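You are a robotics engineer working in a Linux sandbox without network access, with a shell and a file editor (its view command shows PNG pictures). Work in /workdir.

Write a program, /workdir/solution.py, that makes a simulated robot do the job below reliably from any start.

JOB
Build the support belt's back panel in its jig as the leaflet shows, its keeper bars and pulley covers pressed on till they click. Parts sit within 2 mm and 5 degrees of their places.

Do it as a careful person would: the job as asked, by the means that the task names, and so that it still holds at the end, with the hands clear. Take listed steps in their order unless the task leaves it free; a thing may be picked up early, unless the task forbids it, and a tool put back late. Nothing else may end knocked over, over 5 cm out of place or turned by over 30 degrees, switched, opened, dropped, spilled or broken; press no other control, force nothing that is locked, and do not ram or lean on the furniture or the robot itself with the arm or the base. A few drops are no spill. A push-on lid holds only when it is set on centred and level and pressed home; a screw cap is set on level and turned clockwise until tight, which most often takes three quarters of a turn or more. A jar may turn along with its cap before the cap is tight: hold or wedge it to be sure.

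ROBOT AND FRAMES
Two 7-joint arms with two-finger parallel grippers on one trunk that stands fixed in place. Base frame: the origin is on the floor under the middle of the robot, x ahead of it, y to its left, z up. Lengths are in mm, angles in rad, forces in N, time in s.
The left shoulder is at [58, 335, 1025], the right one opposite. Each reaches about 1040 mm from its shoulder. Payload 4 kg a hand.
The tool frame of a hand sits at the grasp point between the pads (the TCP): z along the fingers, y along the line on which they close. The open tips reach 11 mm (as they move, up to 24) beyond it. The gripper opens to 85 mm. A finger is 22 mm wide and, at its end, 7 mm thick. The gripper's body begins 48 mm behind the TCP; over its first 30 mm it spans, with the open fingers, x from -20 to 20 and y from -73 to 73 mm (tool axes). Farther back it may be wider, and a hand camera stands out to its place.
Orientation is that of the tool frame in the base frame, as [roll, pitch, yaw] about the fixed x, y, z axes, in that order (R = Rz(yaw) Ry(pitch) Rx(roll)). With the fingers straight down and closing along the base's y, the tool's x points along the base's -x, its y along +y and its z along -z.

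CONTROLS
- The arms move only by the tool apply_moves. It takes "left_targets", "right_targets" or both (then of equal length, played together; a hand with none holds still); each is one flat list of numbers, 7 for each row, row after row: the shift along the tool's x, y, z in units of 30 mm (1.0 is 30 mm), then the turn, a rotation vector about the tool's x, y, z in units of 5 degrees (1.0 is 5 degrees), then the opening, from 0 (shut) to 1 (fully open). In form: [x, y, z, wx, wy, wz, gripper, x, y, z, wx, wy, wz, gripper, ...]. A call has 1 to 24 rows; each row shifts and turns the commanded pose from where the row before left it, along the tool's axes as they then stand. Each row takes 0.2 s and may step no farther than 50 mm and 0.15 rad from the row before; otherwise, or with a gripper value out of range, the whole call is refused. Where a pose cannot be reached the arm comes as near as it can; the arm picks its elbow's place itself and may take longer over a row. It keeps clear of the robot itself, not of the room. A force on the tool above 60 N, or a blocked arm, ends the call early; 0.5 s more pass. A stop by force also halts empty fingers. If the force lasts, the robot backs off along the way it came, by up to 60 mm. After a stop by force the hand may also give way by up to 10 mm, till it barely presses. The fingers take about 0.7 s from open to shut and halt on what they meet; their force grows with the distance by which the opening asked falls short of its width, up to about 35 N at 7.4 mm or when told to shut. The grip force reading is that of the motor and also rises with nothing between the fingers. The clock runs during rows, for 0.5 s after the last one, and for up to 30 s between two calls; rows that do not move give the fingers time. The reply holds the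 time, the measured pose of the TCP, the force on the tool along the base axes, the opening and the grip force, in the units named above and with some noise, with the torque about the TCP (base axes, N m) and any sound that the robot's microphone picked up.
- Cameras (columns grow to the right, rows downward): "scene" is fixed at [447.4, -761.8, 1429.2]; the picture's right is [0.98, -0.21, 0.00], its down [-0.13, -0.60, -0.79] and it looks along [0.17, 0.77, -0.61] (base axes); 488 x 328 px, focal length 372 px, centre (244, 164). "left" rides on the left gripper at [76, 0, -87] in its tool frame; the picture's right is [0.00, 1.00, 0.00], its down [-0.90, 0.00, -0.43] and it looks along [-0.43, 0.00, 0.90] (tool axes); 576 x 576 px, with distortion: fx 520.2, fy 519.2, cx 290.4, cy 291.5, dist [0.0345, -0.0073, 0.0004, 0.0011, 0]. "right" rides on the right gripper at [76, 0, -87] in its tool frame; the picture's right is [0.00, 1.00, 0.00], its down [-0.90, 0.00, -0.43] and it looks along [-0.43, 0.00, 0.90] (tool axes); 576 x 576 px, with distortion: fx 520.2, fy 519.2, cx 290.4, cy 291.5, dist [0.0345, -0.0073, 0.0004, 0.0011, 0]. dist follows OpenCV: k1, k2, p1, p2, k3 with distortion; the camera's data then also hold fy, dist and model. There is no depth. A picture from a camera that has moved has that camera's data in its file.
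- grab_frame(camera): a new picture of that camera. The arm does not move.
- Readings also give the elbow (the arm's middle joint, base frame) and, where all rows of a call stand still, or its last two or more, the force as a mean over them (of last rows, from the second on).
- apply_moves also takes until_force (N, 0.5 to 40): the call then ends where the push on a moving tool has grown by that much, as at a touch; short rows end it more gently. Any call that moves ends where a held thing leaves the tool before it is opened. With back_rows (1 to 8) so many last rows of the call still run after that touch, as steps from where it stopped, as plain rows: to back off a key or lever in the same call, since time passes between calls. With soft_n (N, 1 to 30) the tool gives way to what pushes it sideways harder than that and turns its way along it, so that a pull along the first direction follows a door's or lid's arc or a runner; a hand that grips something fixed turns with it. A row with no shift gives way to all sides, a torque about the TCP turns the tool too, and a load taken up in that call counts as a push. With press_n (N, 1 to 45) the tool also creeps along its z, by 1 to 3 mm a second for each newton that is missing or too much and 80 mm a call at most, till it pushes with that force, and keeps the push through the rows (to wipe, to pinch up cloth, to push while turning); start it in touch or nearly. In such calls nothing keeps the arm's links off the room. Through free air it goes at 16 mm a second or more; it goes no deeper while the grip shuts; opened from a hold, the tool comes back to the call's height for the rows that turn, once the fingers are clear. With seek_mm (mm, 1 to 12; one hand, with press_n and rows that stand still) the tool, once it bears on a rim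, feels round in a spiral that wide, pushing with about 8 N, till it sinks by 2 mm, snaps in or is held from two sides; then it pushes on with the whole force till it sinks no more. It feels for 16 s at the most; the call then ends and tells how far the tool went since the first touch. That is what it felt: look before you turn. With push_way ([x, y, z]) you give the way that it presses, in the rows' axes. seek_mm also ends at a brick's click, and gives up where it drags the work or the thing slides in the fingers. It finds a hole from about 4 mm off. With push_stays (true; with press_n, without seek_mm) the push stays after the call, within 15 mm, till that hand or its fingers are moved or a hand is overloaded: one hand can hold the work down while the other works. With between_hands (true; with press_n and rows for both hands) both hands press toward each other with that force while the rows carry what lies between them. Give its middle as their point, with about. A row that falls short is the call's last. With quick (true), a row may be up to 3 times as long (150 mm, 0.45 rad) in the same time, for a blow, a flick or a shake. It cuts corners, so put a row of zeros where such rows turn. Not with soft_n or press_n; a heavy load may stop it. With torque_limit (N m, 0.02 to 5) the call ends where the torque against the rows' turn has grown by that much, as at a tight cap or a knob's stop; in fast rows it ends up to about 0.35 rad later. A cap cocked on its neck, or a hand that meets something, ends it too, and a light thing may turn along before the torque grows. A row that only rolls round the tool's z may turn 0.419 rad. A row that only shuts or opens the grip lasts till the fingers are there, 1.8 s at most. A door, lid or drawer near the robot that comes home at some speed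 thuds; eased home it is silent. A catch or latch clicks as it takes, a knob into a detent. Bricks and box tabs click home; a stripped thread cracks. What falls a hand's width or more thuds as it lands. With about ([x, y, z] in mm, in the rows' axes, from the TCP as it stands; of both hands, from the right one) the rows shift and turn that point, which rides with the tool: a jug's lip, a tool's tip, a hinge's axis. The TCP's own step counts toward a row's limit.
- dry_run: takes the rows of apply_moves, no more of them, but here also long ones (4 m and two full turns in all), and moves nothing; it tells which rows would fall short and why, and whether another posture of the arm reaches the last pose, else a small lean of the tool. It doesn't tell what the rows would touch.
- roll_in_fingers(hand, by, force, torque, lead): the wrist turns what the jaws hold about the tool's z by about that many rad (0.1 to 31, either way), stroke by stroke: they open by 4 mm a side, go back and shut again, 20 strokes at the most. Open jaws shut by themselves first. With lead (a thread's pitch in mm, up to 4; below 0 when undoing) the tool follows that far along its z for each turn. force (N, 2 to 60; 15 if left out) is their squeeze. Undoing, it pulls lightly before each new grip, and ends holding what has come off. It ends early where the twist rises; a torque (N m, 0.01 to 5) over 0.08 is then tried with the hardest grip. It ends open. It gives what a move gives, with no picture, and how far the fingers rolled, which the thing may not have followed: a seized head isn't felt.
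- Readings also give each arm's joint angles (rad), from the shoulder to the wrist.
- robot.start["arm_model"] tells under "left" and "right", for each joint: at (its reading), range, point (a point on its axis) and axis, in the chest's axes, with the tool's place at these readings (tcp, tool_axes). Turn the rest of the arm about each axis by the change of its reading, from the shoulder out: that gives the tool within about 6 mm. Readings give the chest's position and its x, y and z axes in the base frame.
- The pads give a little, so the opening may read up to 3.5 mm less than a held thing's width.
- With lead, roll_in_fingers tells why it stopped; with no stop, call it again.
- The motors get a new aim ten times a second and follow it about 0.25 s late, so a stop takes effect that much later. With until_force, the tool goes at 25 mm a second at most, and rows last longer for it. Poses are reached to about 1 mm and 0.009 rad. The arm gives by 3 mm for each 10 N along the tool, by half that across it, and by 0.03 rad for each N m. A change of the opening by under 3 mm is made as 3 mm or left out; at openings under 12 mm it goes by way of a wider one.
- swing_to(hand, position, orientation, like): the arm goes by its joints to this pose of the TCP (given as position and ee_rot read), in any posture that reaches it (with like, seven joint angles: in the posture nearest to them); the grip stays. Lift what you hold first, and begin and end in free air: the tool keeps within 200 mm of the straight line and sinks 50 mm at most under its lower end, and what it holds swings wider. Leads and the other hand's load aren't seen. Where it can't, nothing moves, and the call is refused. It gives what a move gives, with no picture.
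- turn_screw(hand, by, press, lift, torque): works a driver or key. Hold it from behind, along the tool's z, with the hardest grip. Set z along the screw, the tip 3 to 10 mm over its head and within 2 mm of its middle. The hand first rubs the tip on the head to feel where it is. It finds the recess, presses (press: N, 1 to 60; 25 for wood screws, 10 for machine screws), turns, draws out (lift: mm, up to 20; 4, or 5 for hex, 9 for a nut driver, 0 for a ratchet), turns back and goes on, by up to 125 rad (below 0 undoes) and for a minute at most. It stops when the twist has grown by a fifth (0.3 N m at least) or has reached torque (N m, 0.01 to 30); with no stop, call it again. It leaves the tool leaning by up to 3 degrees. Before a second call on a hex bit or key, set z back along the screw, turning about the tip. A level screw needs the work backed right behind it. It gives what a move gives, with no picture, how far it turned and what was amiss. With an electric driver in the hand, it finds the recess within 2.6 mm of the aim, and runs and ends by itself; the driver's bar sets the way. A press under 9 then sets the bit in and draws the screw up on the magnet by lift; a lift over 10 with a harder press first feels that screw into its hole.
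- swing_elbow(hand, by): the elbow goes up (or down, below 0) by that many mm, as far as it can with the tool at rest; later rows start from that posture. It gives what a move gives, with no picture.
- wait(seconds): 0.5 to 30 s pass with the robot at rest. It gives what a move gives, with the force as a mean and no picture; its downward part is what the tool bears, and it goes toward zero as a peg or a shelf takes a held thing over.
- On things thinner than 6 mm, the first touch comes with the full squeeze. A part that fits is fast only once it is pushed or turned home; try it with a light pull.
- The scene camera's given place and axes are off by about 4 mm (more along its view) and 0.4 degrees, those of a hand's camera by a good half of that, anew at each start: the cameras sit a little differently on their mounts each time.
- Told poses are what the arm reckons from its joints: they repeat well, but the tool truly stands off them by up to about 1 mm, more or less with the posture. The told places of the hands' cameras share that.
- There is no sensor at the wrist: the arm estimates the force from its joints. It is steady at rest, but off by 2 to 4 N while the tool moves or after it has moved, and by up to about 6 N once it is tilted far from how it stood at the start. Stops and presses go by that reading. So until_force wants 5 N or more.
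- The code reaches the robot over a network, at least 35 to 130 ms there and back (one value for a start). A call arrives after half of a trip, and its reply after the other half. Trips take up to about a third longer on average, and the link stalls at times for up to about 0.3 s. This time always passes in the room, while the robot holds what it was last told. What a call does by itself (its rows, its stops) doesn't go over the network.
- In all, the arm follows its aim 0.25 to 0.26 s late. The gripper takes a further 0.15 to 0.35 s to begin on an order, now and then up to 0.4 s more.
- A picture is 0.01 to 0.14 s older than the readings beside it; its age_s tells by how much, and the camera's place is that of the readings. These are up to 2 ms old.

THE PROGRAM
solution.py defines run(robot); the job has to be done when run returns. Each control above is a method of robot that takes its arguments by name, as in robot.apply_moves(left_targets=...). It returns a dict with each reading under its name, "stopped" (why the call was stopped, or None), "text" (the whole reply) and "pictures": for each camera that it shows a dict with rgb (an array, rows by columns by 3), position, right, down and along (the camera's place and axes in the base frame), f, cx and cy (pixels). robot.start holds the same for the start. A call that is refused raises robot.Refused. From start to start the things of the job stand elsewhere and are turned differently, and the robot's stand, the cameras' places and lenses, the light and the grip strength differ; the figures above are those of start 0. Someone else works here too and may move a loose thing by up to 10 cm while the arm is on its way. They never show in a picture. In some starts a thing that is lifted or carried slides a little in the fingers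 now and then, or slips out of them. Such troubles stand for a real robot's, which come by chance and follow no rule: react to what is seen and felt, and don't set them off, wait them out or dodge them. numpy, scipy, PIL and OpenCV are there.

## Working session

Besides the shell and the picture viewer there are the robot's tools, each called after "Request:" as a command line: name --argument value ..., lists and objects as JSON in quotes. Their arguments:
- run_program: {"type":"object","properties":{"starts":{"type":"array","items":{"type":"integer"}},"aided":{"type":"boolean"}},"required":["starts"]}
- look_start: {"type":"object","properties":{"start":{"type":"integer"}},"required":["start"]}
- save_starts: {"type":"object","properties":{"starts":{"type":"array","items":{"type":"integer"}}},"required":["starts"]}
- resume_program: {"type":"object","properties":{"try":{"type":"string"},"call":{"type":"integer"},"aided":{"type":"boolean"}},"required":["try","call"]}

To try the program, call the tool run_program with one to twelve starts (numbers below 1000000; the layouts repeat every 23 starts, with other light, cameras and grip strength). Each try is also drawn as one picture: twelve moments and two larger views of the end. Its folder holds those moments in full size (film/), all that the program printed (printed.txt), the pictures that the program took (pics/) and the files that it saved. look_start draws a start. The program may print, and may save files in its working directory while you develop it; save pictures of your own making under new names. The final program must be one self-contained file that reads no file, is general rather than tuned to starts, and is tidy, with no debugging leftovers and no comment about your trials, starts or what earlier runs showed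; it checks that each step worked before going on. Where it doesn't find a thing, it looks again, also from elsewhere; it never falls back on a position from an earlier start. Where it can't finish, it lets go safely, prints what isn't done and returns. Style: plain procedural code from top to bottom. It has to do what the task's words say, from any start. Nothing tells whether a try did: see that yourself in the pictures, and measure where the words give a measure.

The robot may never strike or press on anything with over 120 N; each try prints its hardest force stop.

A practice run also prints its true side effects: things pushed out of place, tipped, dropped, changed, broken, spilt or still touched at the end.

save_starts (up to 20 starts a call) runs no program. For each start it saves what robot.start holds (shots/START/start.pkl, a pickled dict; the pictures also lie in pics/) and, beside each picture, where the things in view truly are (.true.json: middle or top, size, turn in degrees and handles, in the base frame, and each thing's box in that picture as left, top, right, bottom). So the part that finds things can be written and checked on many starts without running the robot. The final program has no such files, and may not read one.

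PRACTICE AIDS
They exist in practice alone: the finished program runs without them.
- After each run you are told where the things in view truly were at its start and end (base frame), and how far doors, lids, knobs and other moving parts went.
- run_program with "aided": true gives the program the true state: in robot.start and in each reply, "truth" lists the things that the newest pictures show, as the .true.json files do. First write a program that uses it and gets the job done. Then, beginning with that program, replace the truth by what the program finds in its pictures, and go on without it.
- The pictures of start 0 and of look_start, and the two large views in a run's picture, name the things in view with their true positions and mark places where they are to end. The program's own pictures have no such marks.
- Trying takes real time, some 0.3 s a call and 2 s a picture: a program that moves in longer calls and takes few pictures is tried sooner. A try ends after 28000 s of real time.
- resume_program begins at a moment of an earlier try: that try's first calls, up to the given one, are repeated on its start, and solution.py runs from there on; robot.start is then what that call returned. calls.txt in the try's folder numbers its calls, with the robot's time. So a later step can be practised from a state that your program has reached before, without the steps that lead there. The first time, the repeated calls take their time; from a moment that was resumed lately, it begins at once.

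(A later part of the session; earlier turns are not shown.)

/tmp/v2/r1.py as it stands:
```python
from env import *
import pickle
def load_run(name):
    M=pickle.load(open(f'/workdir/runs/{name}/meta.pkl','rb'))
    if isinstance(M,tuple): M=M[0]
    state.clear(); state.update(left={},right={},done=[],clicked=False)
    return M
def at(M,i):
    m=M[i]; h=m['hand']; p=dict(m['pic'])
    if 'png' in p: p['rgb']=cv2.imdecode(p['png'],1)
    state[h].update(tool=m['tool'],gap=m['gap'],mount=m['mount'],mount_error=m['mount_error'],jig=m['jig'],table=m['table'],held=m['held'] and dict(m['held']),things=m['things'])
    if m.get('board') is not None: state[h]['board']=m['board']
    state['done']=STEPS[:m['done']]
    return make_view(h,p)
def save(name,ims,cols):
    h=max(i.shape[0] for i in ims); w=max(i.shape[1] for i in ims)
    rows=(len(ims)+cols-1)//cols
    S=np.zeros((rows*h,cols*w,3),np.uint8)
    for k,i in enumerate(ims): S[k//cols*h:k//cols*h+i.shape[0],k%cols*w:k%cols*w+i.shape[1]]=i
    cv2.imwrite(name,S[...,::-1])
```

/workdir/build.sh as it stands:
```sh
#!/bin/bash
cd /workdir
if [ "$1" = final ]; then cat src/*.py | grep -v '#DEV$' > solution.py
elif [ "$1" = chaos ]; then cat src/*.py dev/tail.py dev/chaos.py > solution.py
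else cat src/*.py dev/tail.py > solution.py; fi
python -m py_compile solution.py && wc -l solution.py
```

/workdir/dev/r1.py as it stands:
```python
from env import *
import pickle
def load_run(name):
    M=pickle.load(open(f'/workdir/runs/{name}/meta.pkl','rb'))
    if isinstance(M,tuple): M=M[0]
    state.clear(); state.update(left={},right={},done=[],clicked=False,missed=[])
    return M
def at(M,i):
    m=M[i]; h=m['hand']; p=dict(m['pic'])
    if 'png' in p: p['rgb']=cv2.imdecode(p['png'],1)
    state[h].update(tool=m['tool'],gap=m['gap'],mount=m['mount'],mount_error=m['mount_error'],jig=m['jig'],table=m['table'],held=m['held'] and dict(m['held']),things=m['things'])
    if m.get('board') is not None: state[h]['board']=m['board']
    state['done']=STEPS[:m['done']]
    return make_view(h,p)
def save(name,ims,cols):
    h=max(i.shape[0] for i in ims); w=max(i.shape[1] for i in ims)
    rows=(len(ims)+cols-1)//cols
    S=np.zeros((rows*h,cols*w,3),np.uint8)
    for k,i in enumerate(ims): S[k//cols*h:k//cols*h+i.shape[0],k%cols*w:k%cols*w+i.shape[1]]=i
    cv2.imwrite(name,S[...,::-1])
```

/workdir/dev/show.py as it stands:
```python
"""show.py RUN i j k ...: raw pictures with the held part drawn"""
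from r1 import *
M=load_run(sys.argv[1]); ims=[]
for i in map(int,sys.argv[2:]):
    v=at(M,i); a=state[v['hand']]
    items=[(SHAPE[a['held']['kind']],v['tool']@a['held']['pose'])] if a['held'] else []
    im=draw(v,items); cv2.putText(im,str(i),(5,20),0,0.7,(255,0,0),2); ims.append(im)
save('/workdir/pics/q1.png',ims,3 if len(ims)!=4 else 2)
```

View /workdir/runs/033_start307/film.png

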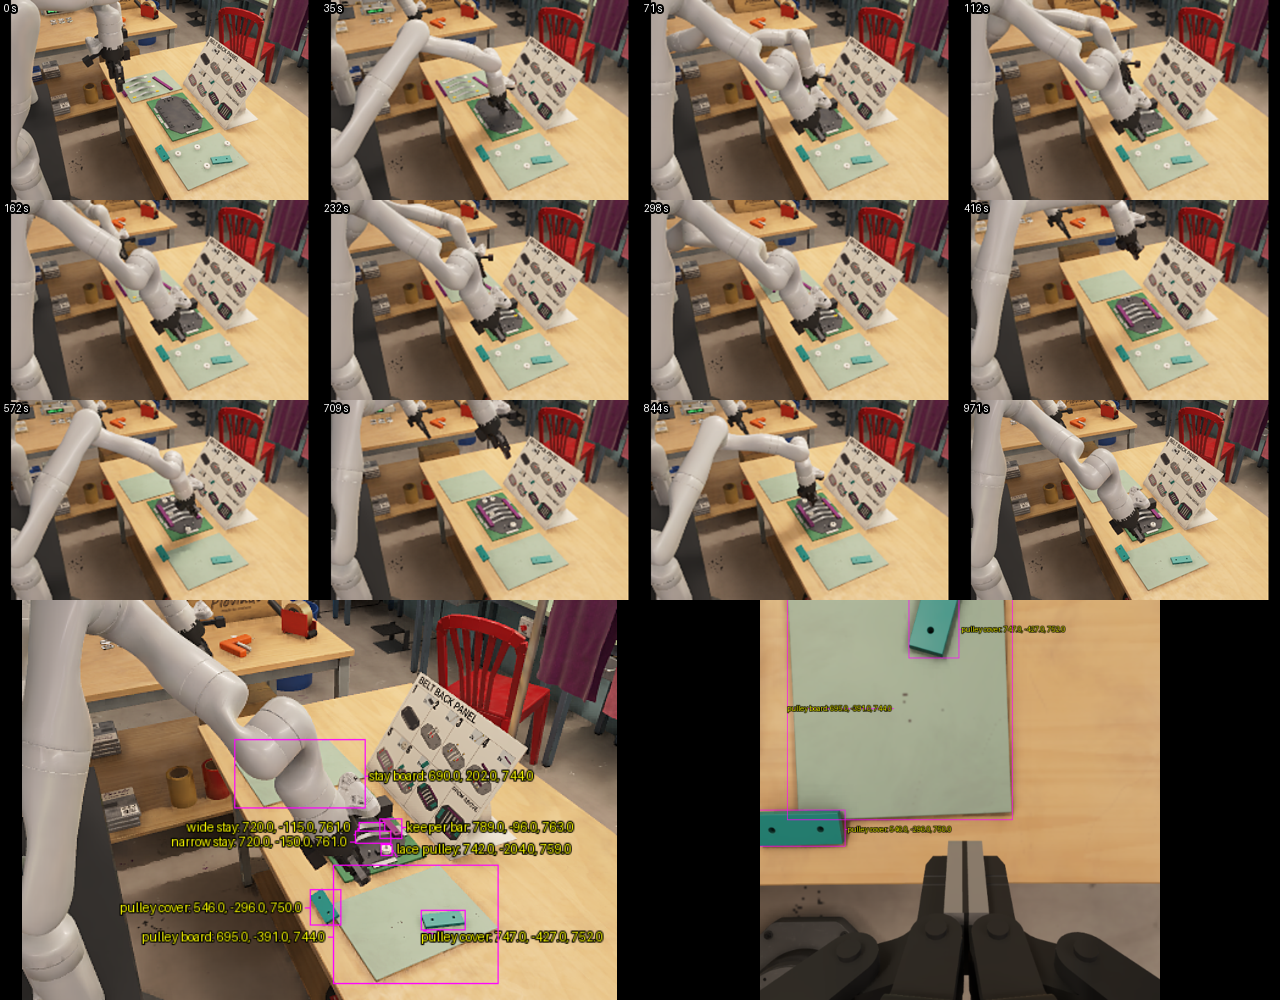

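```bash
cd /workdir/dev; python3 show.py 033_start307 1 2 3 11 16 21
```

```text
(no output)
```

View /workdir/pics/q1.png

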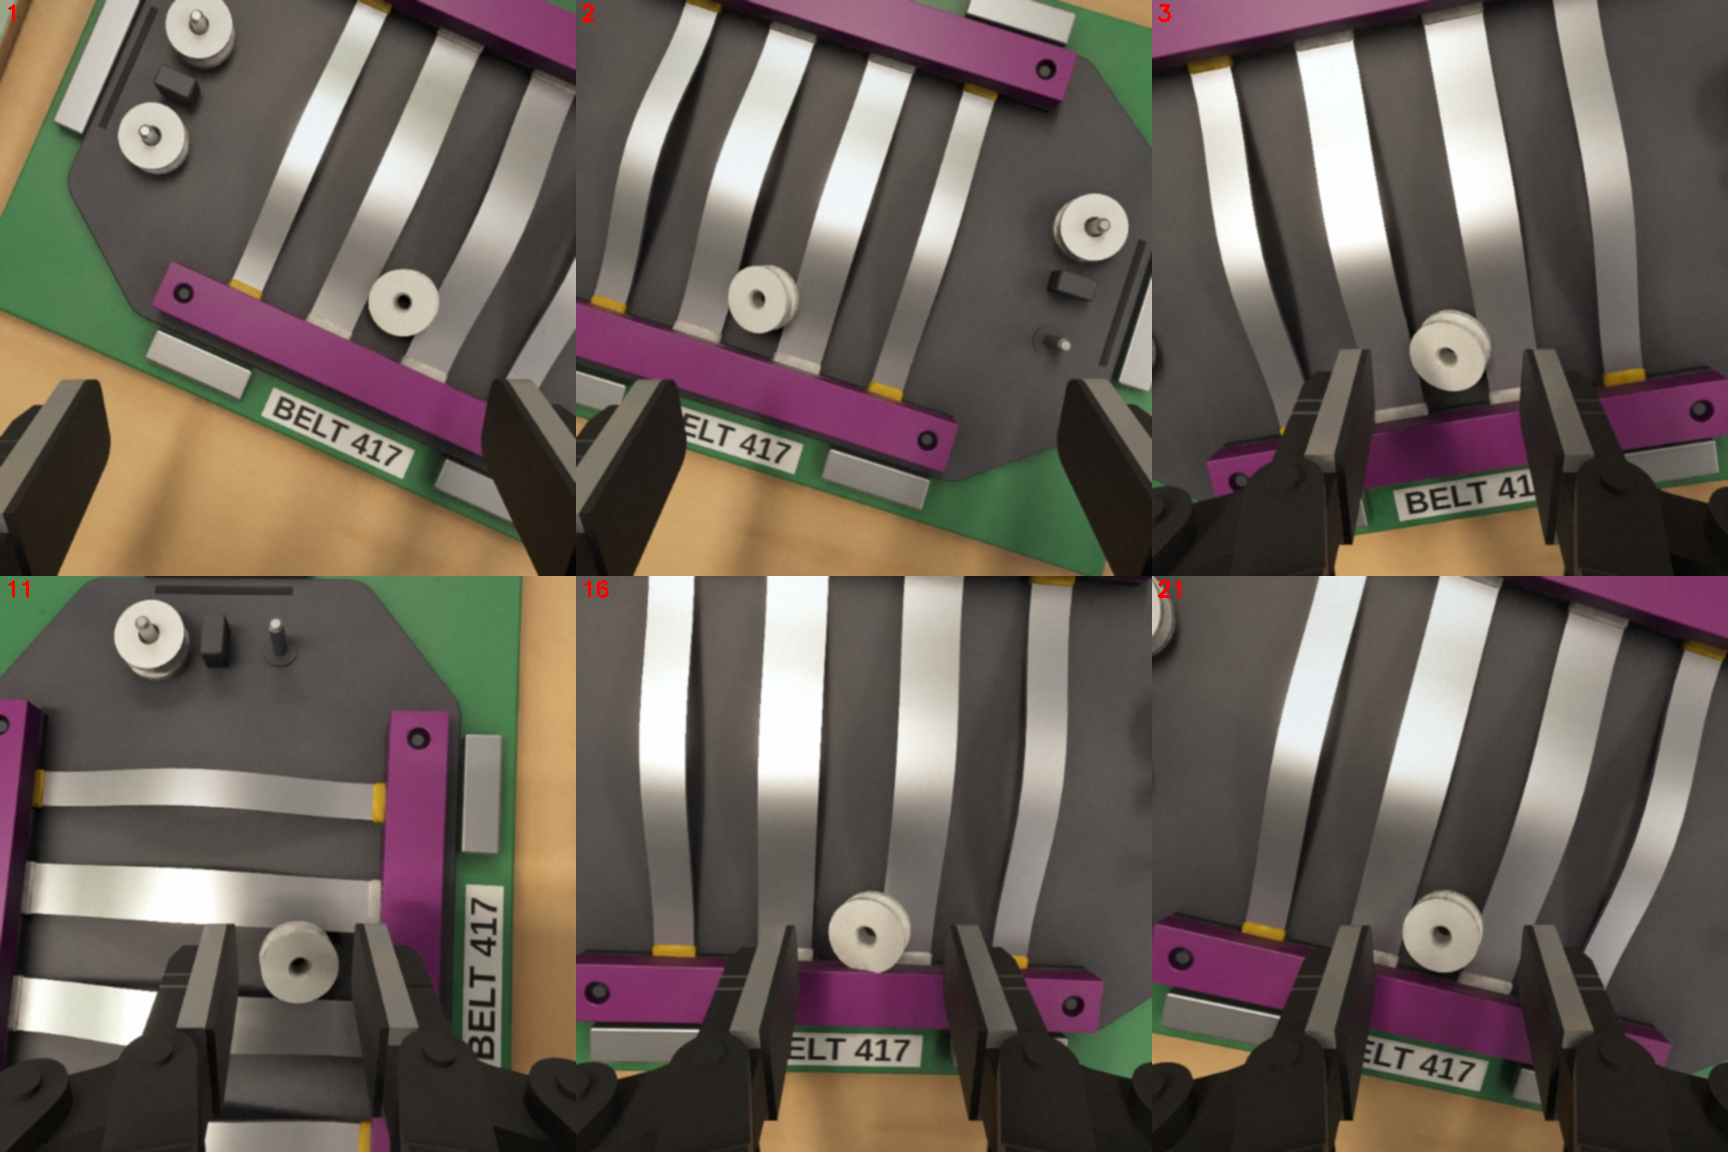

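```bash
cd /workdir; ./build.sh; cd dev; cat t8.py | head -50; (timeout 560 python3 t8.py 46 47 48 49 50 51 > /tmp/t8a.txt 2>&1 &) ; timeout 560 python3 t8.py 52 53 54 55 56 57 > /tmp/t8b.txt 2>&1; sleep 5; cat /tmp/t8a.txt /tmp/t8b.txt | cut -c1-200 | tail -40
```

```text
1624 solution.py
from env import *
CAL=pickle.load(open('cal.pkl','rb'))
import env
QUEUE=[]
env.move=lambda *a,**k:None
env.look=lambda h:mv(QUEUE.pop(0))
for n in [int(a) for a in sys.argv[1:]] or range(46,69):
    M=begin(n)
    for h in SIDE:
        arm=state[h]; arm['mount_error'],J,_=CAL[n,h]; arm['jig']=upright(J); arm['table']=J[2,3]; off=J[:3,3]-[*truths(M)['jig'][0]['centre'][:2],740]
        tgt=J[:3,3]+(-30,SIDE[h]*305,8); things=[]; t0=time.process_time()
        for i in (1,0):
            QUEUE[:]=[get(M,h,f'survey{i}')]; things+=survey(h,tgt)
        ts=(time.process_time()-t0)/2
        al=sorted(things,key=lambda t:-t['score']); things=[]
        for t in al:
            if not any(overlap(t,o) for o in things): things.append(t)
        t=get(M,h,'survey1')['truth']; used=set(); out=[]
        for i,k in enumerate(t):
            ms=[m for m in M if m['hand']==h and m['tag'].startswith(f'close {i} ')]
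            if not ms: continue
            kind=KIND[k['name']]; c=[x for x in things if x['kind']==kind and np.linalg.norm(middle(kind,x['pose'])[:2]-k['centre'][:2])<12]
            if not c: print(n,'MISSED',k); continue
            part=c[0]; used.add(id(part)); QUEUE[:]=ms; t0=time.process_time()
            arm["things"]=things; ok=inspect(h,part); d=middle(kind,part['pose'])-off-k['centre']; t1=time.process_time()
            if not ok or np.linalg.norm(d)>2.5 or abs(tilt(part['pose'])-k['tilt'])>5: print(n,'BAD',kind,ok,d,'%.0f'%tilt(part['pose']),k['tilt'])
            out.append((part,k))
        for x in things:
            if id(x) not in used: print(n,'EXTRA',x['kind'],x['pose'][:3,3],'%.2f tilt %.0f'%(x['score'],tilt(x['pose'])))
        if 'board' not in arm: print(n,'NO BOARD')
        things=[p for p,k in out]
        for part,k in out:
            kind=part['kind']; idx=[i for i,s in enumerate(STEPS) if s[0]==kind][0]; state['done']=STEPS[:idx]
            rest=[x for x in things if KINDS[h].index(x['kind'])>=KINDS[h].index(kind)]
            t0=time.process_time(); arm["things"]=rest; p=plan_grip(h,kind,part['pose'],STEPS[idx][1],height_map(h,but=part)); dt=time.process_time()-t0
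            if p is None: d=plan_drag(h,part,STEPS[idx][1]); print(n,'NO GRIP',kind,k['centre'],k['tilt'],'%.1fs'%dt,'drag',d and d[1],'%.1fs'%(time.process_time()-t0)); continue
            G=inverse(part['pose']@p['turn'])@p['tool']; msg='skew %.0f '%bearing(p['turn'][:3,0])
            if not p['direct']:
                arm['held']=dict(kind=kind,pose=inverse(G),width=p['width']); arm['tool']=p['tool']; t0=time.process_time()
                arm["things"]=[x for x in rest if x is not part]
                try: R=plan_rest(h)@inverse(G); msg+='rest %s tilt %.0f %.1fs'%(R[:3,3],tilt(R),time.process_time()-t0)
                except Setback as e: msg=str(e)
                arm['held']=None
            if p['cost']>3.5: print(n,kind,k['centre'],k['tilt'],'cost %.1f'%p['cost'],p['direct'],'gap',p['gap'],'at',G[:3,3],'z',G[:3,2],'%.1fs'%dt,msg)
        state['done']=[]
print(ts)
52 keeper bar [743.0, 241.0, 752.0] 0 cost 5.0 True gap 30 at [-10.14   0.    27.04] z [ 0.64 -0.   -0.77] 2.8s skew 0 
52 keeper bar [790.0, 321.0, 752.0] 0 cost 4.9 True gap 30 at [-10.14   0.    27.04] z [ 0.64 -0.   -0.77] 1.8s skew 0 
53 keeper bar [760.0, 291.0, 752.0] 0 cost 4.9 True gap 30 at [-8.1   0.   29.06] z [ 0.57 -0.   -0.82] 1.2s skew 0 
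53 keeper bar [805.0, 333.0, 752.0] 0 cost 3.8 True gap 30 at [-8.1   0.   27.56] z [ 0.57 -0.   -0.82] 0.5s skew 0 
54 keeper bar [760.0, 180.0, 752.0] 0 cost 4.9 True gap 30 at [-10.14   0.    27.04] z [ 0.64 -0.   -0.77] 1.5s skew 0 
54 keeper bar [532.0, 231.0, 749.0] 38 cost 18.2 False gap 30 at [-3.85  9.09 28.71] z [ 0.42 -0.37 -0.83] 7.4s skew 0 rest [626.13 228.81 750.31] tilt 11 0.1s
54 cover [546.0, -296.0, 750.0] 22 cost 4.8 True gap 44 at [ 3.5   1.56 30.2 ] z [-0.42 -0.06 -0.9 ] 0.3s skew 0 
55 keeper bar [784.0, 464.0, 752.0] 0 cost 3.7 True gap 37 at [ 8.1  -0.   27.56] z [-0.57  0.   -0.82] 0.3s skew -15 
56 keeper bar [790.0, 355.0, 752.0] 0 cost 3.7 True gap 37 at [-8.1  -0.   27.56] z [ 0.57 -0.   -0.82] 0.3s skew -15 
57 keeper bar [811.0, 359.0, 752.0] 0 cost 4.0 True gap 37 at [-0.1   0.   27.56] z [ 0.57 -0.   -0.82] 0.2s skew -15 
1.82407714
```

```bash
cd /workdir/dev; sleep 30; cat /tmp/t8a.txt | cut -c1-200; (timeout 560 python3 t8.py 58 59 60 61 62 63 > /tmp/t8c.txt 2>&1 &) ; timeout 540 python3 t8.py 64 65 66 67 68 > /tmp/t8d.txt 2>&1; sleep 30; cat /tmp/t8c.txt /tmp/t8d.txt | cut -c1-200 | tail -40
```

```text
46 keeper bar [811.0, 409.0, 752.0] 0 cost 4.4 True gap 37 at [-8.1   0.   27.56] z [ 0.57 -0.   -0.82] 0.5s skew 15 
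47 keeper bar [791.0, 356.0, 752.0] 0 cost 8.4 True gap 30 at [-8.1  1.4 27.5] z [ 0.57 -0.06 -0.82] 4.6s skew 0 
47 keeper bar [868.0, 399.0, 752.0] 16 cost 24.6 False gap 29 at [60.15 12.95 25.94] z [ 0.42 -0.53 -0.73] 6.1s skew 0 rest [654.88 384.89 751.84] tilt 22 0.2s
48 keeper bar [731.0, 234.0, 752.0] 0 cost 5.1 True gap 30 at [-10.14   0.    27.04] z [ 0.64 -0.   -0.77] 1.9s skew 0 
48 keeper bar [810.0, 241.0, 752.0] 0 cost 7.5 True gap 30 at [-10.14  -1.39  28.48] z [ 0.64  0.05 -0.76] 2.1s skew 0 
48 pulley [540.0, -327.0, 751.0] 41 cost 8.9 True gap 36 at [ 4.9   6.93 28.84] z [-0.14 -0.23 -0.96] 2.9s skew 0 
49 keeper bar [758.0, 270.0, 752.0] 0 cost 4.9 True gap 30 at [-8.1   0.   29.06] z [ 0.57 -0.   -0.82] 1.1s skew 0 
49 keeper bar [843.0, 307.0, 752.0] 12 cost 9.6 True gap 56 at [-45.97   0.    25.43] z [ 0.77 -0.   -0.64] 2.7s skew 42 
49 cover [817.0, -309.0, 752.0] 0 cost 3.8 True gap 44 at [-35.52  -0.    25.75] z [ 0.71  0.   -0.71] 0.1s skew 0 
50 keeper bar [761.0, 284.0, 752.0] 0 cost 3.9 True gap 30 at [-8.1   0.   27.56] z [ 0.57 -0.   -0.82] 0.8s skew 0 
50 keeper bar [840.0, 341.0, 744.0] 0 cost 14.2 False gap 45 at [-76.1    0.    26.33] z [ 0.71 -0.   -0.71] 3.9s skew 30 rest [636.53 319.51 747.64] tilt 0 0.1s
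51 keeper bar [820.0, 376.0, 752.0] 0 cost 5.5 True gap 37 at [-34.    -0.    27.88] z [-0.5   0.   -0.87] 0.6s skew -15 
1.8820840614999952
58 keeper bar [774.0, 358.0, 752.0] 0 cost 6.3 True gap 30 at [ 8.1  -1.45 29.  ] z [-0.57  0.06 -0.82] 2.9s skew 0 
58 keeper bar [816.0, 259.0, 752.0] 0 cost 9.4 True gap 45 at [26.03  0.   25.43] z [ 0.77 -0.   -0.64] 3.0s skew -30 
59 keeper bar [755.0, 255.0, 752.0] 0 cost 4.9 True gap 30 at [-8.1   0.   29.06] z [ 0.57 -0.   -0.82] 1.0s skew 0 
59 keeper bar [845.0, 318.0, 752.0] 7 cost 3.8 True gap 30 at [-8.1   0.   27.56] z [ 0.57 -0.   -0.82] 0.5s skew 0 
60 wide stay [696.0, 94.0, 749.0] 90 cost 7.1 False gap 14 at [-0.35 25.84 13.7 ] z [ 0.09 -1.   -0.  ] 0.5s skew 0 rest [631.81 189.84 753.01] tilt 35 0.2s
60 keeper bar [741.0, 234.0, 752.0] 0 cost 5.9 True gap 30 at [-44.1    0.    26.33] z [ 0.71 -0.   -0.71] 3.0s skew 0 
60 keeper bar [815.0, 312.0, 752.0] 0 cost 6.4 True gap 37 at [-10.14   0.    27.04] z [ 0.64 -0.   -0.77] 1.7s skew 15 
60 BAD pulley True [-1.24  1.66  1.65] 38 37
60 pulley [546.0, -315.0, 750.0] 37 cost 4.1 True gap 32 at [ 6.11  5.06 27.72] z [-0.33 -0.27 -0.9 ] 0.4s skew 0 
61 keeper bar [757.0, 216.0, 752.0] 0 cost 6.0 True gap 30 at [-10.14   0.    28.54] z [ 0.64 -0.   -0.77] 1.9s skew 0 
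61 keeper bar [792.0, 286.0, 752.0] 0 cost 7.3 True gap 37 at [44.1   0.   26.33] z [-0.71  0.   -0.71] 2.7s skew 15 
61 pulley [708.0, -319.0, 752.0] 0 cost 4.8 True gap 36 at [-9.48 -2.54 27.7 ] z [ 0.33  0.09 -0.94] 0.4s skew 0 
62 keeper bar [757.0, 282.0, 752.0] 0 cost 5.0 True gap 30 at [-8.1   0.   29.06] z [ 0.57 -0.   -0.82] 1.5s skew 0 
62 keeper bar [838.0, 352.0, 752.0] 0 cost 7.1 True gap 45 at [-13.97   0.    25.43] z [ 0.77 -0.   -0.64] 1.4s skew 30 
1.9365533604999996
64 keeper bar [746.0, 224.0, 752.0] 0 cost 5.1 True gap 30 at [-10.14   0.    27.04] z [ 0.64 -0.   -0.77] 2.7s skew 0 
64 keeper bar [798.0, 228.0, 752.0] 0 cost 6.4 True gap 37 at [-10.14   0.    27.04] z [ 0.64 -0.   -0.77] 1.8s skew 15 
65 keeper bar [769.0, 257.0, 752.0] 0 cost 5.2 True gap 30 at [ 8.1  1.4 27.5] z [-0.57 -0.06 -0.82] 1.6s skew 0 
65 keeper bar [821.0, 256.0, 752.0] 0 cost 13.3 False gap 30 at [ 9.67  3.17 30.67] z [-0.34 -0.13 -0.93] 4.3s skew 0 rest [631.33 254.65 747.91] tilt 0 0.1s
66 keeper bar [824.0, 417.0, 752.0] 9 cost 3.7 True gap 37 at [-8.1  -0.   27.56] z [ 0.57 -0.   -0.82] 0.3s skew -15 
67 keeper bar [723.0, 425.0, 750.0] 33 cost 7.1 True gap 30 at [-22.    -1.54  30.82] z [ 0.5   0.06 -0.86] 2.0s skew 0 
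68 EXTRA narrow stay [744.09  62.23 732.16] 0.56 tilt 32
68 keeper bar [748.0, 191.0, 752.0] 0 cost 6.1 True gap 30 at [-10.14  -0.    28.54] z [ 0.64 -0.   -0.77] 2.0s skew 0 
68 keeper bar [813.0, 271.0, 752.0] 0 cost 6.5 True gap 37 at [-10.14   0.    27.04] z [ 0.64 -0.   -0.77] 1.6s skew -15 
2.00539691649999
```

```bash
cd /workdir; cp -r src /tmp/src_033; ./build.sh chaos
```

```text
1651 solution.py
```

Request:
run_program --starts '[308,309,310,311,312,313,314,315]'

```text
start 308: the program ran to its end; ended at 1332 s after 792 calls; force stops 0; side effects: none; picture: runs/034_start308/film.png
truly, at the start (base frame, mm): wide stay middle [609.0, 456.0, 755.0], turned -91.0 degrees; wide stay middle [608.0, 348.0, 755.0], turned -91.0 degrees; narrow stay middle [608.0, 402.0, 755.0], turned -91.0 degrees; narrow stay middle [607.0, 296.0, 755.0], turned -91.0 degrees; lace pulley middle [659.0, -152.0, 752.0], turned -126.0 degrees; lace pulley middle [560.0, -225.0, 752.0], turned 179.0 degrees; lace pulley middle [639.0, -264.0, 752.0], turned -100.0 degrees; lace pulley middle [583.0, -138.0, 752.0], turned 116.0 degrees; keeper bar middle [728.0, 375.0, 752.0], turned -91.0 degrees; pulley cover middle [717.0, -226.0, 752.0], turned -5.0 degrees; keeper bar middle [784.0, 464.0, 752.0], turned 99.0 degrees; pulley cover middle [811.0, -270.0, 752.0], turned -110.0 degrees; stay board middle [663.0, 376.0, 744.0], turned -91.0 degrees; back shell middle [720.0, 55.0, 760.0], turned -90.0 degrees; panel jig middle [720.0, 55.0, 748.0], turned -90.0 degrees; pulley board middle [690.0, -229.0, 744.0], turned -95.0 degrees
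truly, at the end (base frame, mm): wide stay middle [720.0, 75.0, 761.0], turned -90.0 degrees; wide stay middle [720.0, 37.0, 761.0], turned -90.0 degrees; narrow stay middle [720.0, 109.0, 761.0], turned -90.0 degrees; narrow stay middle [720.0, 2.0, 761.0], turned -90.0 degrees; keeper bar middle [789.0, 55.0, 763.0], turned 90.0 degrees; pulley cover middle [720.0, 163.0, 769.0], turned -90.0 degrees; keeper bar middle [651.0, 55.0, 763.0], turned -90.0 degrees; pulley cover middle [720.0, -53.0, 770.0], turned -90.0 degrees; stay board middle [663.0, 376.0, 744.0], turned -91.0 degrees; pulley board middle [690.0, -229.0, 744.0], turned -95.0 degrees
Trying again: the wide stay is not between the fingers.
Trying again: the wide stay is not between the fingers.
Trying again: the keeper bar is not between the fingers.
Trying again: the keeper bar is not between the fingers.
Trying again: the pulley is not between the fingers.
Trying again: the pulley is not between the fingers.
Trying again: the pulley is not between the fingers.
Trying again: the pulley is not between the fingers.
Trying again: the pulley is not between the fingers.
Trying again: the cover is not between the fingers.
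Trying again: the cover is not between the fingers.
Trying again: the cover is not between the fingers.
Trying again: the cover is not between the fingers.
A pulley has left its seat.
A pulley has left its seat.
Trying again: no pulley was found that can be gripped.
Trying again: no pulley was found that can be gripped.
Trying again: no pulley was found that can be gripped.
Trying again: no pulley was found that can be gripped.
Trying again: no pulley was found that can be gripped.
Trying again: no pulley was found that can be gripped.
Trying again: no pulley was found that can be gripped.
Trying again: no pulley was found that can be gripped.
Trying again: no pulley was found that can be gripped.
Trying again: no pulley was found that can be gripped.
Stopping: a pulley could not be mounted.
Not mounted: pulley, pulley, cover.

start 309: the program ran to its end; ended at 1138 s after 683 calls; force stops 0; side effects: none; picture: runs/034_start309/film.png
truly, at the start (base frame, mm): wide stay middle [626.0, 450.0, 755.0], turned -95.0 degrees; wide stay middle [617.0, 342.0, 755.0], turned -95.0 degrees; narrow stay middle [600.0, 387.0, 755.0], turned 74.0 degrees; narrow stay middle [612.0, 291.0, 755.0], turned -95.0 degrees; lace pulley middle [591.0, -272.0, 752.0], turned 43.0 degrees; keeper bar middle [739.0, 360.0, 752.0], turned -95.0 degrees; pulley cover middle [810.0, -220.0, 752.0], turned 73.0 degrees; keeper bar middle [790.0, 355.0, 752.0], turned -95.0 degrees; pulley cover middle [726.0, -278.0, 752.0], turned -176.0 degrees; stay board middle [674.0, 365.0, 744.0], turned -95.0 degrees; back shell middle [720.0, 55.0, 760.0], turned -90.0 degrees; panel jig middle [720.0, 55.0, 748.0], turned -90.0 degrees
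truly, at the end (base frame, mm): wide stay middle [720.0, 73.0, 761.0], turned -90.0 degrees; wide stay middle [720.0, 35.0, 761.0], turned -90.0 degrees; narrow stay middle [719.0, 0.0, 761.0], turned -90.0 degrees; narrow stay middle [720.0, 108.0, 761.0], turned -90.0 degrees; keeper bar middle [788.0, 54.0, 763.0], turned 90.0 degrees; pulley cover middle [719.0, -54.0, 769.0], turned 90.0 degrees; keeper bar middle [650.0, 54.0, 763.0], turned -90.0 degrees; pulley cover middle [719.0, 162.0, 769.0], turned -90.0 degrees; stay board middle [674.0, 365.0, 744.0], turned -95.0 degrees; pulley board middle [698.0, -243.0, 744.0], turned -93.0 degrees
Trying again: the narrow stay is not between the fingers.
Trying again: the narrow stay is not between the fingers.
Trying again: the narrow stay is not between the fingers.
Trying again: the narrow stay no longer lies where it did.
Trying again: the narrow stay is not between the fingers.
Trying again: the keeper bar is not between the fingers.
Trying again: the keeper bar is not between the fingers.
Trying again: the keeper bar is not between the fingers.
Trying again: the pulley is not between the fingers.
Trying again: the pulley is not between the fingers.
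Trying again: the pulley is not between the fingers.
Trying again: the pulley is not between the fingers.
Trying again: the pulley is not between the fingers.
Trying again: the cover is not between the fingers.
The back panel is built.

start 310: the program ran to its end; ended at 1337 s after 807 calls; force stops 0; side effects: none; picture: runs/034_start310/film.png
truly, at the start (base frame, mm): wide stay middle [642.0, 446.0, 755.0], turned -92.0 degrees; wide stay middle [638.0, 338.0, 755.0], turned -92.0 degrees; narrow stay middle [640.0, 392.0, 755.0], turned -92.0 degrees; narrow stay middle [636.0, 286.0, 755.0], turned -92.0 degrees; lace pulley middle [620.0, -149.0, 752.0], turned 116.0 degrees; lace pulley middle [781.0, -136.0, 752.0], turned 152.0 degrees; lace pulley middle [781.0, -196.0, 752.0], turned 31.0 degrees; lace pulley middle [564.0, -121.0, 744.0], turned -95.0 degrees; keeper bar middle [770.0, 443.0, 752.0], turned -94.0 degrees; pulley cover middle [567.0, -280.0, 752.0], turned -161.0 degrees; keeper bar middle [811.0, 359.0, 752.0], turned -92.0 degrees; pulley cover middle [762.0, -273.0, 752.0], turned 43.0 degrees; pulley board middle [661.0, -235.0, 744.0], turned -88.0 degrees; back shell middle [720.0, 55.0, 760.0], turned -90.0 degrees; panel jig middle [720.0, 55.0, 748.0], turned -90.0 degrees
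truly, at the end (base frame, mm): wide stay middle [720.0, 74.0, 761.0], turned -90.0 degrees; wide stay middle [720.0, 36.0, 761.0], turned -90.0 degrees; narrow stay middle [721.0, 109.0, 761.0], turned -90.0 degrees; narrow stay middle [720.0, 1.0, 761.0], turned -91.0 degrees; lace pulley middle [698.0, -53.0, 759.0], turned 59.0 degrees; keeper bar middle [789.0, 55.0, 763.0], turned 90.0 degrees; keeper bar middle [651.0, 55.0, 763.0], turned 90.0 degrees; pulley cover middle [762.0, -273.0, 752.0], turned 43.0 degrees; stay board middle [694.0, 363.0, 744.0], turned -92.0 degrees; pulley board middle [661.0, -235.0, 744.0], turned -88.0 degrees
Trying again: the wide stay is not between the fingers.
Trying again: the narrow stay is not between the fingers.
Trying again: the narrow stay is not between the fingers.
Trying again: the keeper bar is not between the fingers.
Trying again: the keeper bar is not between the fingers.
Trying again: the pulley is not between the fingers.
Trying again: the pulley is not between the fingers.
Trying again: the pulley is not between the fingers.
Trying again: the pulley is not between the fingers.
Trying again: the cover is not between the fingers.
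Trying again: the cover is not between the fingers.
A pulley has left its seat.
Trying again: no pulley was found that can be gripped.
Trying again: no pulley was found that can be gripped.
Trying again: no pulley was found that can be gripped.
Trying again: no pulley was found that can be gripped.
Trying again: no pulley was found that can be gripped.
Trying again: no pulley was found that can be gripped.
Trying again: no pulley was found that can be gripped.
Trying again: no pulley was found that can be gripped.
Trying again: no pulley was found that can be gripped.
Trying again: no pulley was found that can be gripped.
Stopping: a pulley could not be mounted.
Not mounted: pulley, cover, cover.

start 311: the program ran to its end; ended at 1146 s after 682 calls; force stops 0; side effects: none; picture: runs/034_start311/film.png
truly, at the start (base frame, mm): wide stay middle [616.0, 357.0, 755.0], turned 95.0 degrees; wide stay middle [643.0, 236.0, 755.0], turned -92.0 degrees; narrow stay middle [645.0, 290.0, 755.0], turned -92.0 degrees; narrow stay middle [641.0, 184.0, 755.0], turned -92.0 degrees; lace pulley middle [686.0, -239.0, 752.0], turned -167.0 degrees; lace pulley middle [551.0, -384.0, 752.0], turned 58.0 degrees; lace pulley middle [587.0, -302.0, 752.0], turned -101.0 degrees; lace pulley middle [656.0, -315.0, 752.0], turned 170.0 degrees; keeper bar middle [774.0, 358.0, 752.0], turned 92.0 degrees; pulley cover middle [754.0, -258.0, 752.0], turned 20.0 degrees; keeper bar middle [816.0, 259.0, 752.0], turned -92.0 degrees; pulley cover middle [778.0, -373.0, 752.0], turned 145.0 degrees; pulley board middle [690.0, -330.0, 744.0], turned -90.0 degrees; stay board middle [699.0, 262.0, 744.0], turned -92.0 degrees; back shell middle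 [720.0, -45.0, 760.0], turned -90.0 degrees; panel jig middle [720.0, -45.0, 748.0], turned -90.0 degrees
truly, at the end (base frame, mm): wide stay middle [719.0, -63.0, 761.0], turned 90.0 degrees; wide stay middle [720.0, -25.0, 761.0], turned -90.0 degrees; narrow stay middle [719.0, 10.0, 761.0], turned -90.0 degrees; narrow stay middle [719.0, -97.0, 761.0], turned -90.0 degrees; lace pulley middle [697.0, -152.0, 759.0], turned -130.0 degrees; lace pulley middle [742.0, -152.0, 759.0], turned 53.0 degrees; keeper bar middle [789.0, -44.0, 763.0], turned -90.0 degrees; pulley cover middle [720.0, 64.0, 769.0], turned 90.0 degrees; keeper bar middle [651.0, -44.0, 763.0], turned 90.0 degrees; pulley cover middle [700.0, -123.0, 758.0], turned 90.0 degrees; pulley board middle [690.0, -330.0, 744.0], turned -90.0 degrees; stay board middle [699.0, 262.0, 744.0], turned -92.0 degrees
Trying again: the narrow stay no longer lies where it did.
Trying again: the keeper bar is not between the fingers.
Trying again: the keeper bar is not between the fingers.
Trying again: the keeper bar is not between the fingers.
Trying again: the pulley is not between the fingers.
Trying again: the pulley is not between the fingers.
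Trying again: the pulley is not between the fingers.
Trying again: the pulley is not between the fingers.
Trying again: the pulley is not between the fingers.
Trying again: the cover is not between the fingers.
Trying again: the cover is not between the fingers.
Trying again: the cover is not between the fingers.
Trying again: the cover is not between the fingers.
Trying again: the cover is not between the fingers.
Trying again: the cover is not between the fingers.
Stopping: a cover could not be mounted.
Not mounted: cover.

start 312: the program ran to its end; ended at 742 s after 468 calls; force stops 0; side effects: none; picture: runs/034_start312/film.png
truly, at the start (base frame, mm): wide stay middle [597.0, 356.0, 754.0], turned 60.0 degrees; wide stay middle [635.0, 227.0, 755.0], turned -90.0 degrees; narrow stay middle [632.0, 263.0, 755.0], turned -93.0 degrees; narrow stay middle [652.0, 143.0, 755.0], turned -96.0 degrees; lace pulley middle [544.0, -255.0, 752.0], turned 130.0 degrees; lace pulley middle [775.0, -317.0, 752.0], turned -37.0 degrees; lace pulley middle [581.0, -348.0, 752.0], turned 157.0 degrees; lace pulley middle [603.0, -237.0, 752.0], turned 9.0 degrees; keeper bar middle [755.0, 255.0, 752.0], turned -90.0 degrees; pulley cover middle [681.0, -366.0, 752.0], turned -129.0 degrees; keeper bar middle [845.0, 318.0, 752.0], turned -49.0 degrees; pulley cover middle [743.0, -236.0, 752.0], turned -95.0 degrees; pulley board middle [667.0, -325.0, 744.0], turned -90.0 degrees; stay board middle [690.0, 255.0, 744.0], turned -90.0 degrees; back shell middle [720.0, -45.0, 760.0], turned -90.0 degrees; panel jig middle [720.0, -45.0, 748.0], turned -90.0 degrees
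truly, at the end (base frame, mm): wide stay middle [719.0, -65.0, 761.0], turned 90.0 degrees; wide stay middle [719.0, -26.0, 761.0], turned -90.0 degrees; narrow stay middle [719.0, -100.0, 761.0], turned -90.0 degrees; narrow stay middle [720.0, 8.0, 761.0], turned -90.0 degrees; keeper bar middle [788.0, -46.0, 763.0], turned -90.0 degrees; pulley cover middle [719.0, 62.0, 769.0], turned -90.0 degrees; keeper bar middle [650.0, -46.0, 763.0], turned -90.0 degrees; pulley cover middle [719.0, -154.0, 769.0], turned -90.0 degrees; pulley board middle [667.0, -325.0, 744.0], turned -90.0 degrees; stay board middle [690.0, 255.0, 744.0], turned -90.0 degrees
Trying again: the wide stay is not between the fingers.
Trying again: the narrow stay is not between the fingers.
Trying again: the pulley is not between the fingers.
Trying again: the pulley is not between the fingers.
Trying again: the pulley is not between the fingers.
The back panel is built.

start 313: the program ran to its end; ended at 1311 s after 807 calls; force stops 0; side effects: none; picture: runs/034_start313/film.png
truly, at the start (base frame, mm): wide stay middle [617.0, 307.0, 755.0], turned -87.0 degrees; wide stay middle [696.0, 94.0, 749.0], turned 91.0 degrees; narrow stay middle [620.0, 253.0, 755.0], turned -87.0 degrees; narrow stay middle [625.0, 147.0, 755.0], turned -87.0 degrees; lace pulley middle [625.0, -303.0, 752.0], turned 115.0 degrees; lace pulley middle [576.0, -258.0, 744.0], turned -90.0 degrees; lace pulley middle [552.0, -367.0, 752.0], turned -118.0 degrees; lace pulley middle [546.0, -315.0, 750.0], turned -23.0 degrees; keeper bar middle [741.0, 234.0, 752.0], turned -87.0 degrees; pulley cover middle [797.0, -309.0, 752.0], turned 179.0 degrees; keeper bar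 middle [815.0, 312.0, 752.0], turned 99.0 degrees; pulley cover middle [640.0, -410.0, 752.0], turned -96.0 degrees; pulley board middle [690.0, -380.0, 744.0], turned -90.0 degrees; stay board middle [676.0, 230.0, 744.0], turned -87.0 degrees; back shell middle [720.0, -95.0, 760.0], turned -90.0 degrees; panel jig middle [720.0, -95.0, 748.0], turned -90.0 degrees
truly, at the end (base frame, mm): wide stay middle [720.0, -77.0, 761.0], turned -90.0 degrees; wide stay middle [720.0, -114.0, 761.0], turned -90.0 degrees; narrow stay middle [720.0, -150.0, 761.0], turned -90.0 degrees; narrow stay middle [719.0, -41.0, 761.0], turned -89.0 degrees; keeper bar middle [789.0, -95.0, 763.0], turned -90.0 degrees; pulley cover middle [706.0, -219.0, 766.0], turned 90.0 degrees; keeper bar middle [651.0, -96.0, 763.0], turned 90.0 degrees; pulley cover middle [719.0, 13.0, 769.0], turned -89.0 degrees; pulley board middle [690.0, -380.0, 744.0], turned -90.0 degrees; stay board middle [676.0, 230.0, 744.0], turned -87.0 degrees
Trying again: the wide stay is not between the fingers.
Trying again: the wide stay is not between the fingers.
Trying again: the pulley is not between the fingers.
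Trying again: the pulley is not between the fingers.
Trying again: the pulley is not between the fingers.
Trying again: the cover is not between the fingers.
Trying again: the cover is not between the fingers.
Trying again: the cover is not between the fingers.
A pulley has left its seat.
Trying again: no pulley was found that can be gripped.
Trying again: no pulley was found that can be gripped.
Trying again: no pulley was found that can be gripped.
Trying again: no pulley was found that can be gripped.
Trying again: no pulley was found that can be gripped.
Trying again: no pulley was found that can be gripped.
Trying again: no pulley was found that can be gripped.
Trying again: no pulley was found that can be gripped.
Trying again: no pulley was found that can be gripped.
Trying again: no pulley was found that can be gripped.
Stopping: a pulley could not be mounted.
Not mounted: pulley, cover.

start 314: the program ran to its end; ended at 710 s after 477 calls; force stops 0; side effects: none; picture: runs/034_start314/film.png
truly, at the start (base frame, mm): wide stay middle [638.0, 297.0, 755.0], turned -90.0 degrees; wide stay middle [637.0, 189.0, 755.0], turned -90.0 degrees; narrow stay middle [638.0, 243.0, 755.0], turned -90.0 degrees; narrow stay middle [651.0, 117.0, 755.0], turned 82.0 degrees; lace pulley middle [683.0, -416.0, 752.0], turned 48.0 degrees; lace pulley middle [609.0, -416.0, 752.0], turned 99.0 degrees; lace pulley middle [708.0, -319.0, 752.0], turned -75.0 degrees; lace pulley middle [600.0, -325.0, 752.0], turned -132.0 degrees; keeper bar middle [757.0, 216.0, 752.0], turned -90.0 degrees; pulley cover middle [785.0, -332.0, 752.0], turned 142.0 degrees; keeper bar middle [792.0, 286.0, 752.0], turned -91.0 degrees; pulley cover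 middle [777.0, -434.0, 752.0], turned -83.0 degrees; back shell middle [720.0, -95.0, 760.0], turned -90.0 degrees; panel jig middle [720.0, -95.0, 748.0], turned -90.0 degrees; pulley board middle [698.0, -402.0, 744.0], turned -83.0 degrees; stay board middle [692.0, 216.0, 744.0], turned -90.0 degrees
truly, at the end (base frame, mm): wide stay middle [719.0, -77.0, 761.0], turned -90.0 degrees; wide stay middle [719.0, -115.0, 761.0], turned -90.0 degrees; narrow stay middle [719.0, -150.0, 761.0], turned -90.0 degrees; narrow stay middle [720.0, -41.0, 761.0], turned 90.0 degrees; keeper bar middle [788.0, -95.0, 763.0], turned -90.0 degrees; pulley cover middle [719.0, -203.0, 769.0], turned 90.0 degrees; keeper bar middle [650.0, -95.0, 763.0], turned -90.0 degrees; pulley cover middle [719.0, 13.0, 769.0], turned -90.0 degrees; pulley board middle [698.0, -402.0, 744.0], turned -83.0 degrees; stay board middle [692.0, 216.0, 744.0], turned -90.0 degrees
Trying again: the wide stay is not between the fingers.
Trying again: the wide stay is not between the fingers.
Trying again: the keeper bar is not between the fingers.
Trying again: the pulley is not between the fingers.
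Trying again: the pulley is not between the fingers.
Trying again: the pulley no longer lies where it did.
Trying again: the pulley is not between the fingers.
The back panel is built.

start 315: the program ran to its end; ended at 468 s after 266 calls; force stops 0; side effects: none; picture: runs/034_start315/film.png
truly, at the start (base frame, mm): wide stay middle [635.0, 359.0, 755.0], turned -89.0 degrees; wide stay middle [638.0, 251.0, 755.0], turned -89.0 degrees; narrow stay middle [636.0, 305.0, 755.0], turned -89.0 degrees; narrow stay middle [656.0, 173.0, 755.0], turned -76.0 degrees; lace pulley middle [542.0, -225.0, 749.0], turned 3.0 degrees; lace pulley middle [600.0, -235.0, 752.0], turned 126.0 degrees; lace pulley middle [553.0, -352.0, 752.0], turned 51.0 degrees; lace pulley middle [685.0, -363.0, 752.0], turned 92.0 degrees; keeper bar middle [757.0, 282.0, 752.0], turned -89.0 degrees; pulley cover middle [802.0, -269.0, 752.0], turned -17.0 degrees; keeper bar middle [838.0, 352.0, 752.0], turned -83.0 degrees; pulley cover middle [747.0, -372.0, 752.0], turned 166.0 degrees; stay board middle [692.0, 280.0, 744.0], turned -89.0 degrees; pulley board middle [690.0, -330.0, 744.0], turned -90.0 degrees; back shell middle [720.0, -45.0, 760.0], turned -90.0 degrees; panel jig middle [720.0, -45.0, 748.0], turned -90.0 degrees
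truly, at the end (base frame, mm): wide stay middle [721.0, -64.0, 761.0], turned -90.0 degrees; wide stay middle [721.0, -26.0, 761.0], turned -90.0 degrees; narrow stay middle [703.0, -92.0, 764.0], turned -92.0 degrees; narrow stay middle [706.0, -79.0, 764.0], turned -91.0 degrees; lace pulley middle [542.0, -225.0, 749.0], turned 3.0 degrees; lace pulley middle [600.0, -235.0, 752.0], turned 126.0 degrees; lace pulley middle [553.0, -352.0, 752.0], turned 51.0 degrees; lace pulley middle [685.0, -363.0, 752.0], turned 92.0 degrees; keeper bar middle [757.0, 282.0, 752.0], turned -89.0 degrees; pulley cover middle [802.0, -269.0, 752.0], turned -17.0 degrees; keeper bar middle [839.0, 353.0, 752.0], turned -84.0 degrees; pulley cover middle [747.0, -372.0, 752.0], turned 166.0 degrees; pulley board middle [690.0, -330.0, 744.0], turned -90.0 degrees; stay board middle [692.0, 280.0, 744.0], turned -89.0 degrees
Trying again: the narrow stay is not between the fingers.
Trying again: the narrow stay is not between the fingers.
Trying again: the fingers met something beside the narrow stay.
Trying again: the fingers met something beside the narrow stay.
Trying again: the fingers met something beside the narrow stay.
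Trying again: the fingers met something beside the narrow stay.
Trying again: the fingers met something beside the narrow stay.
Trying again: the fingers met something beside the narrow stay.
Stopping: a narrow stay could not be mounted.
Not mounted: narrow stay, narrow stay, keeper bar, keeper bar, pulley, pulley, pulley, pulley, cover, cover.
```

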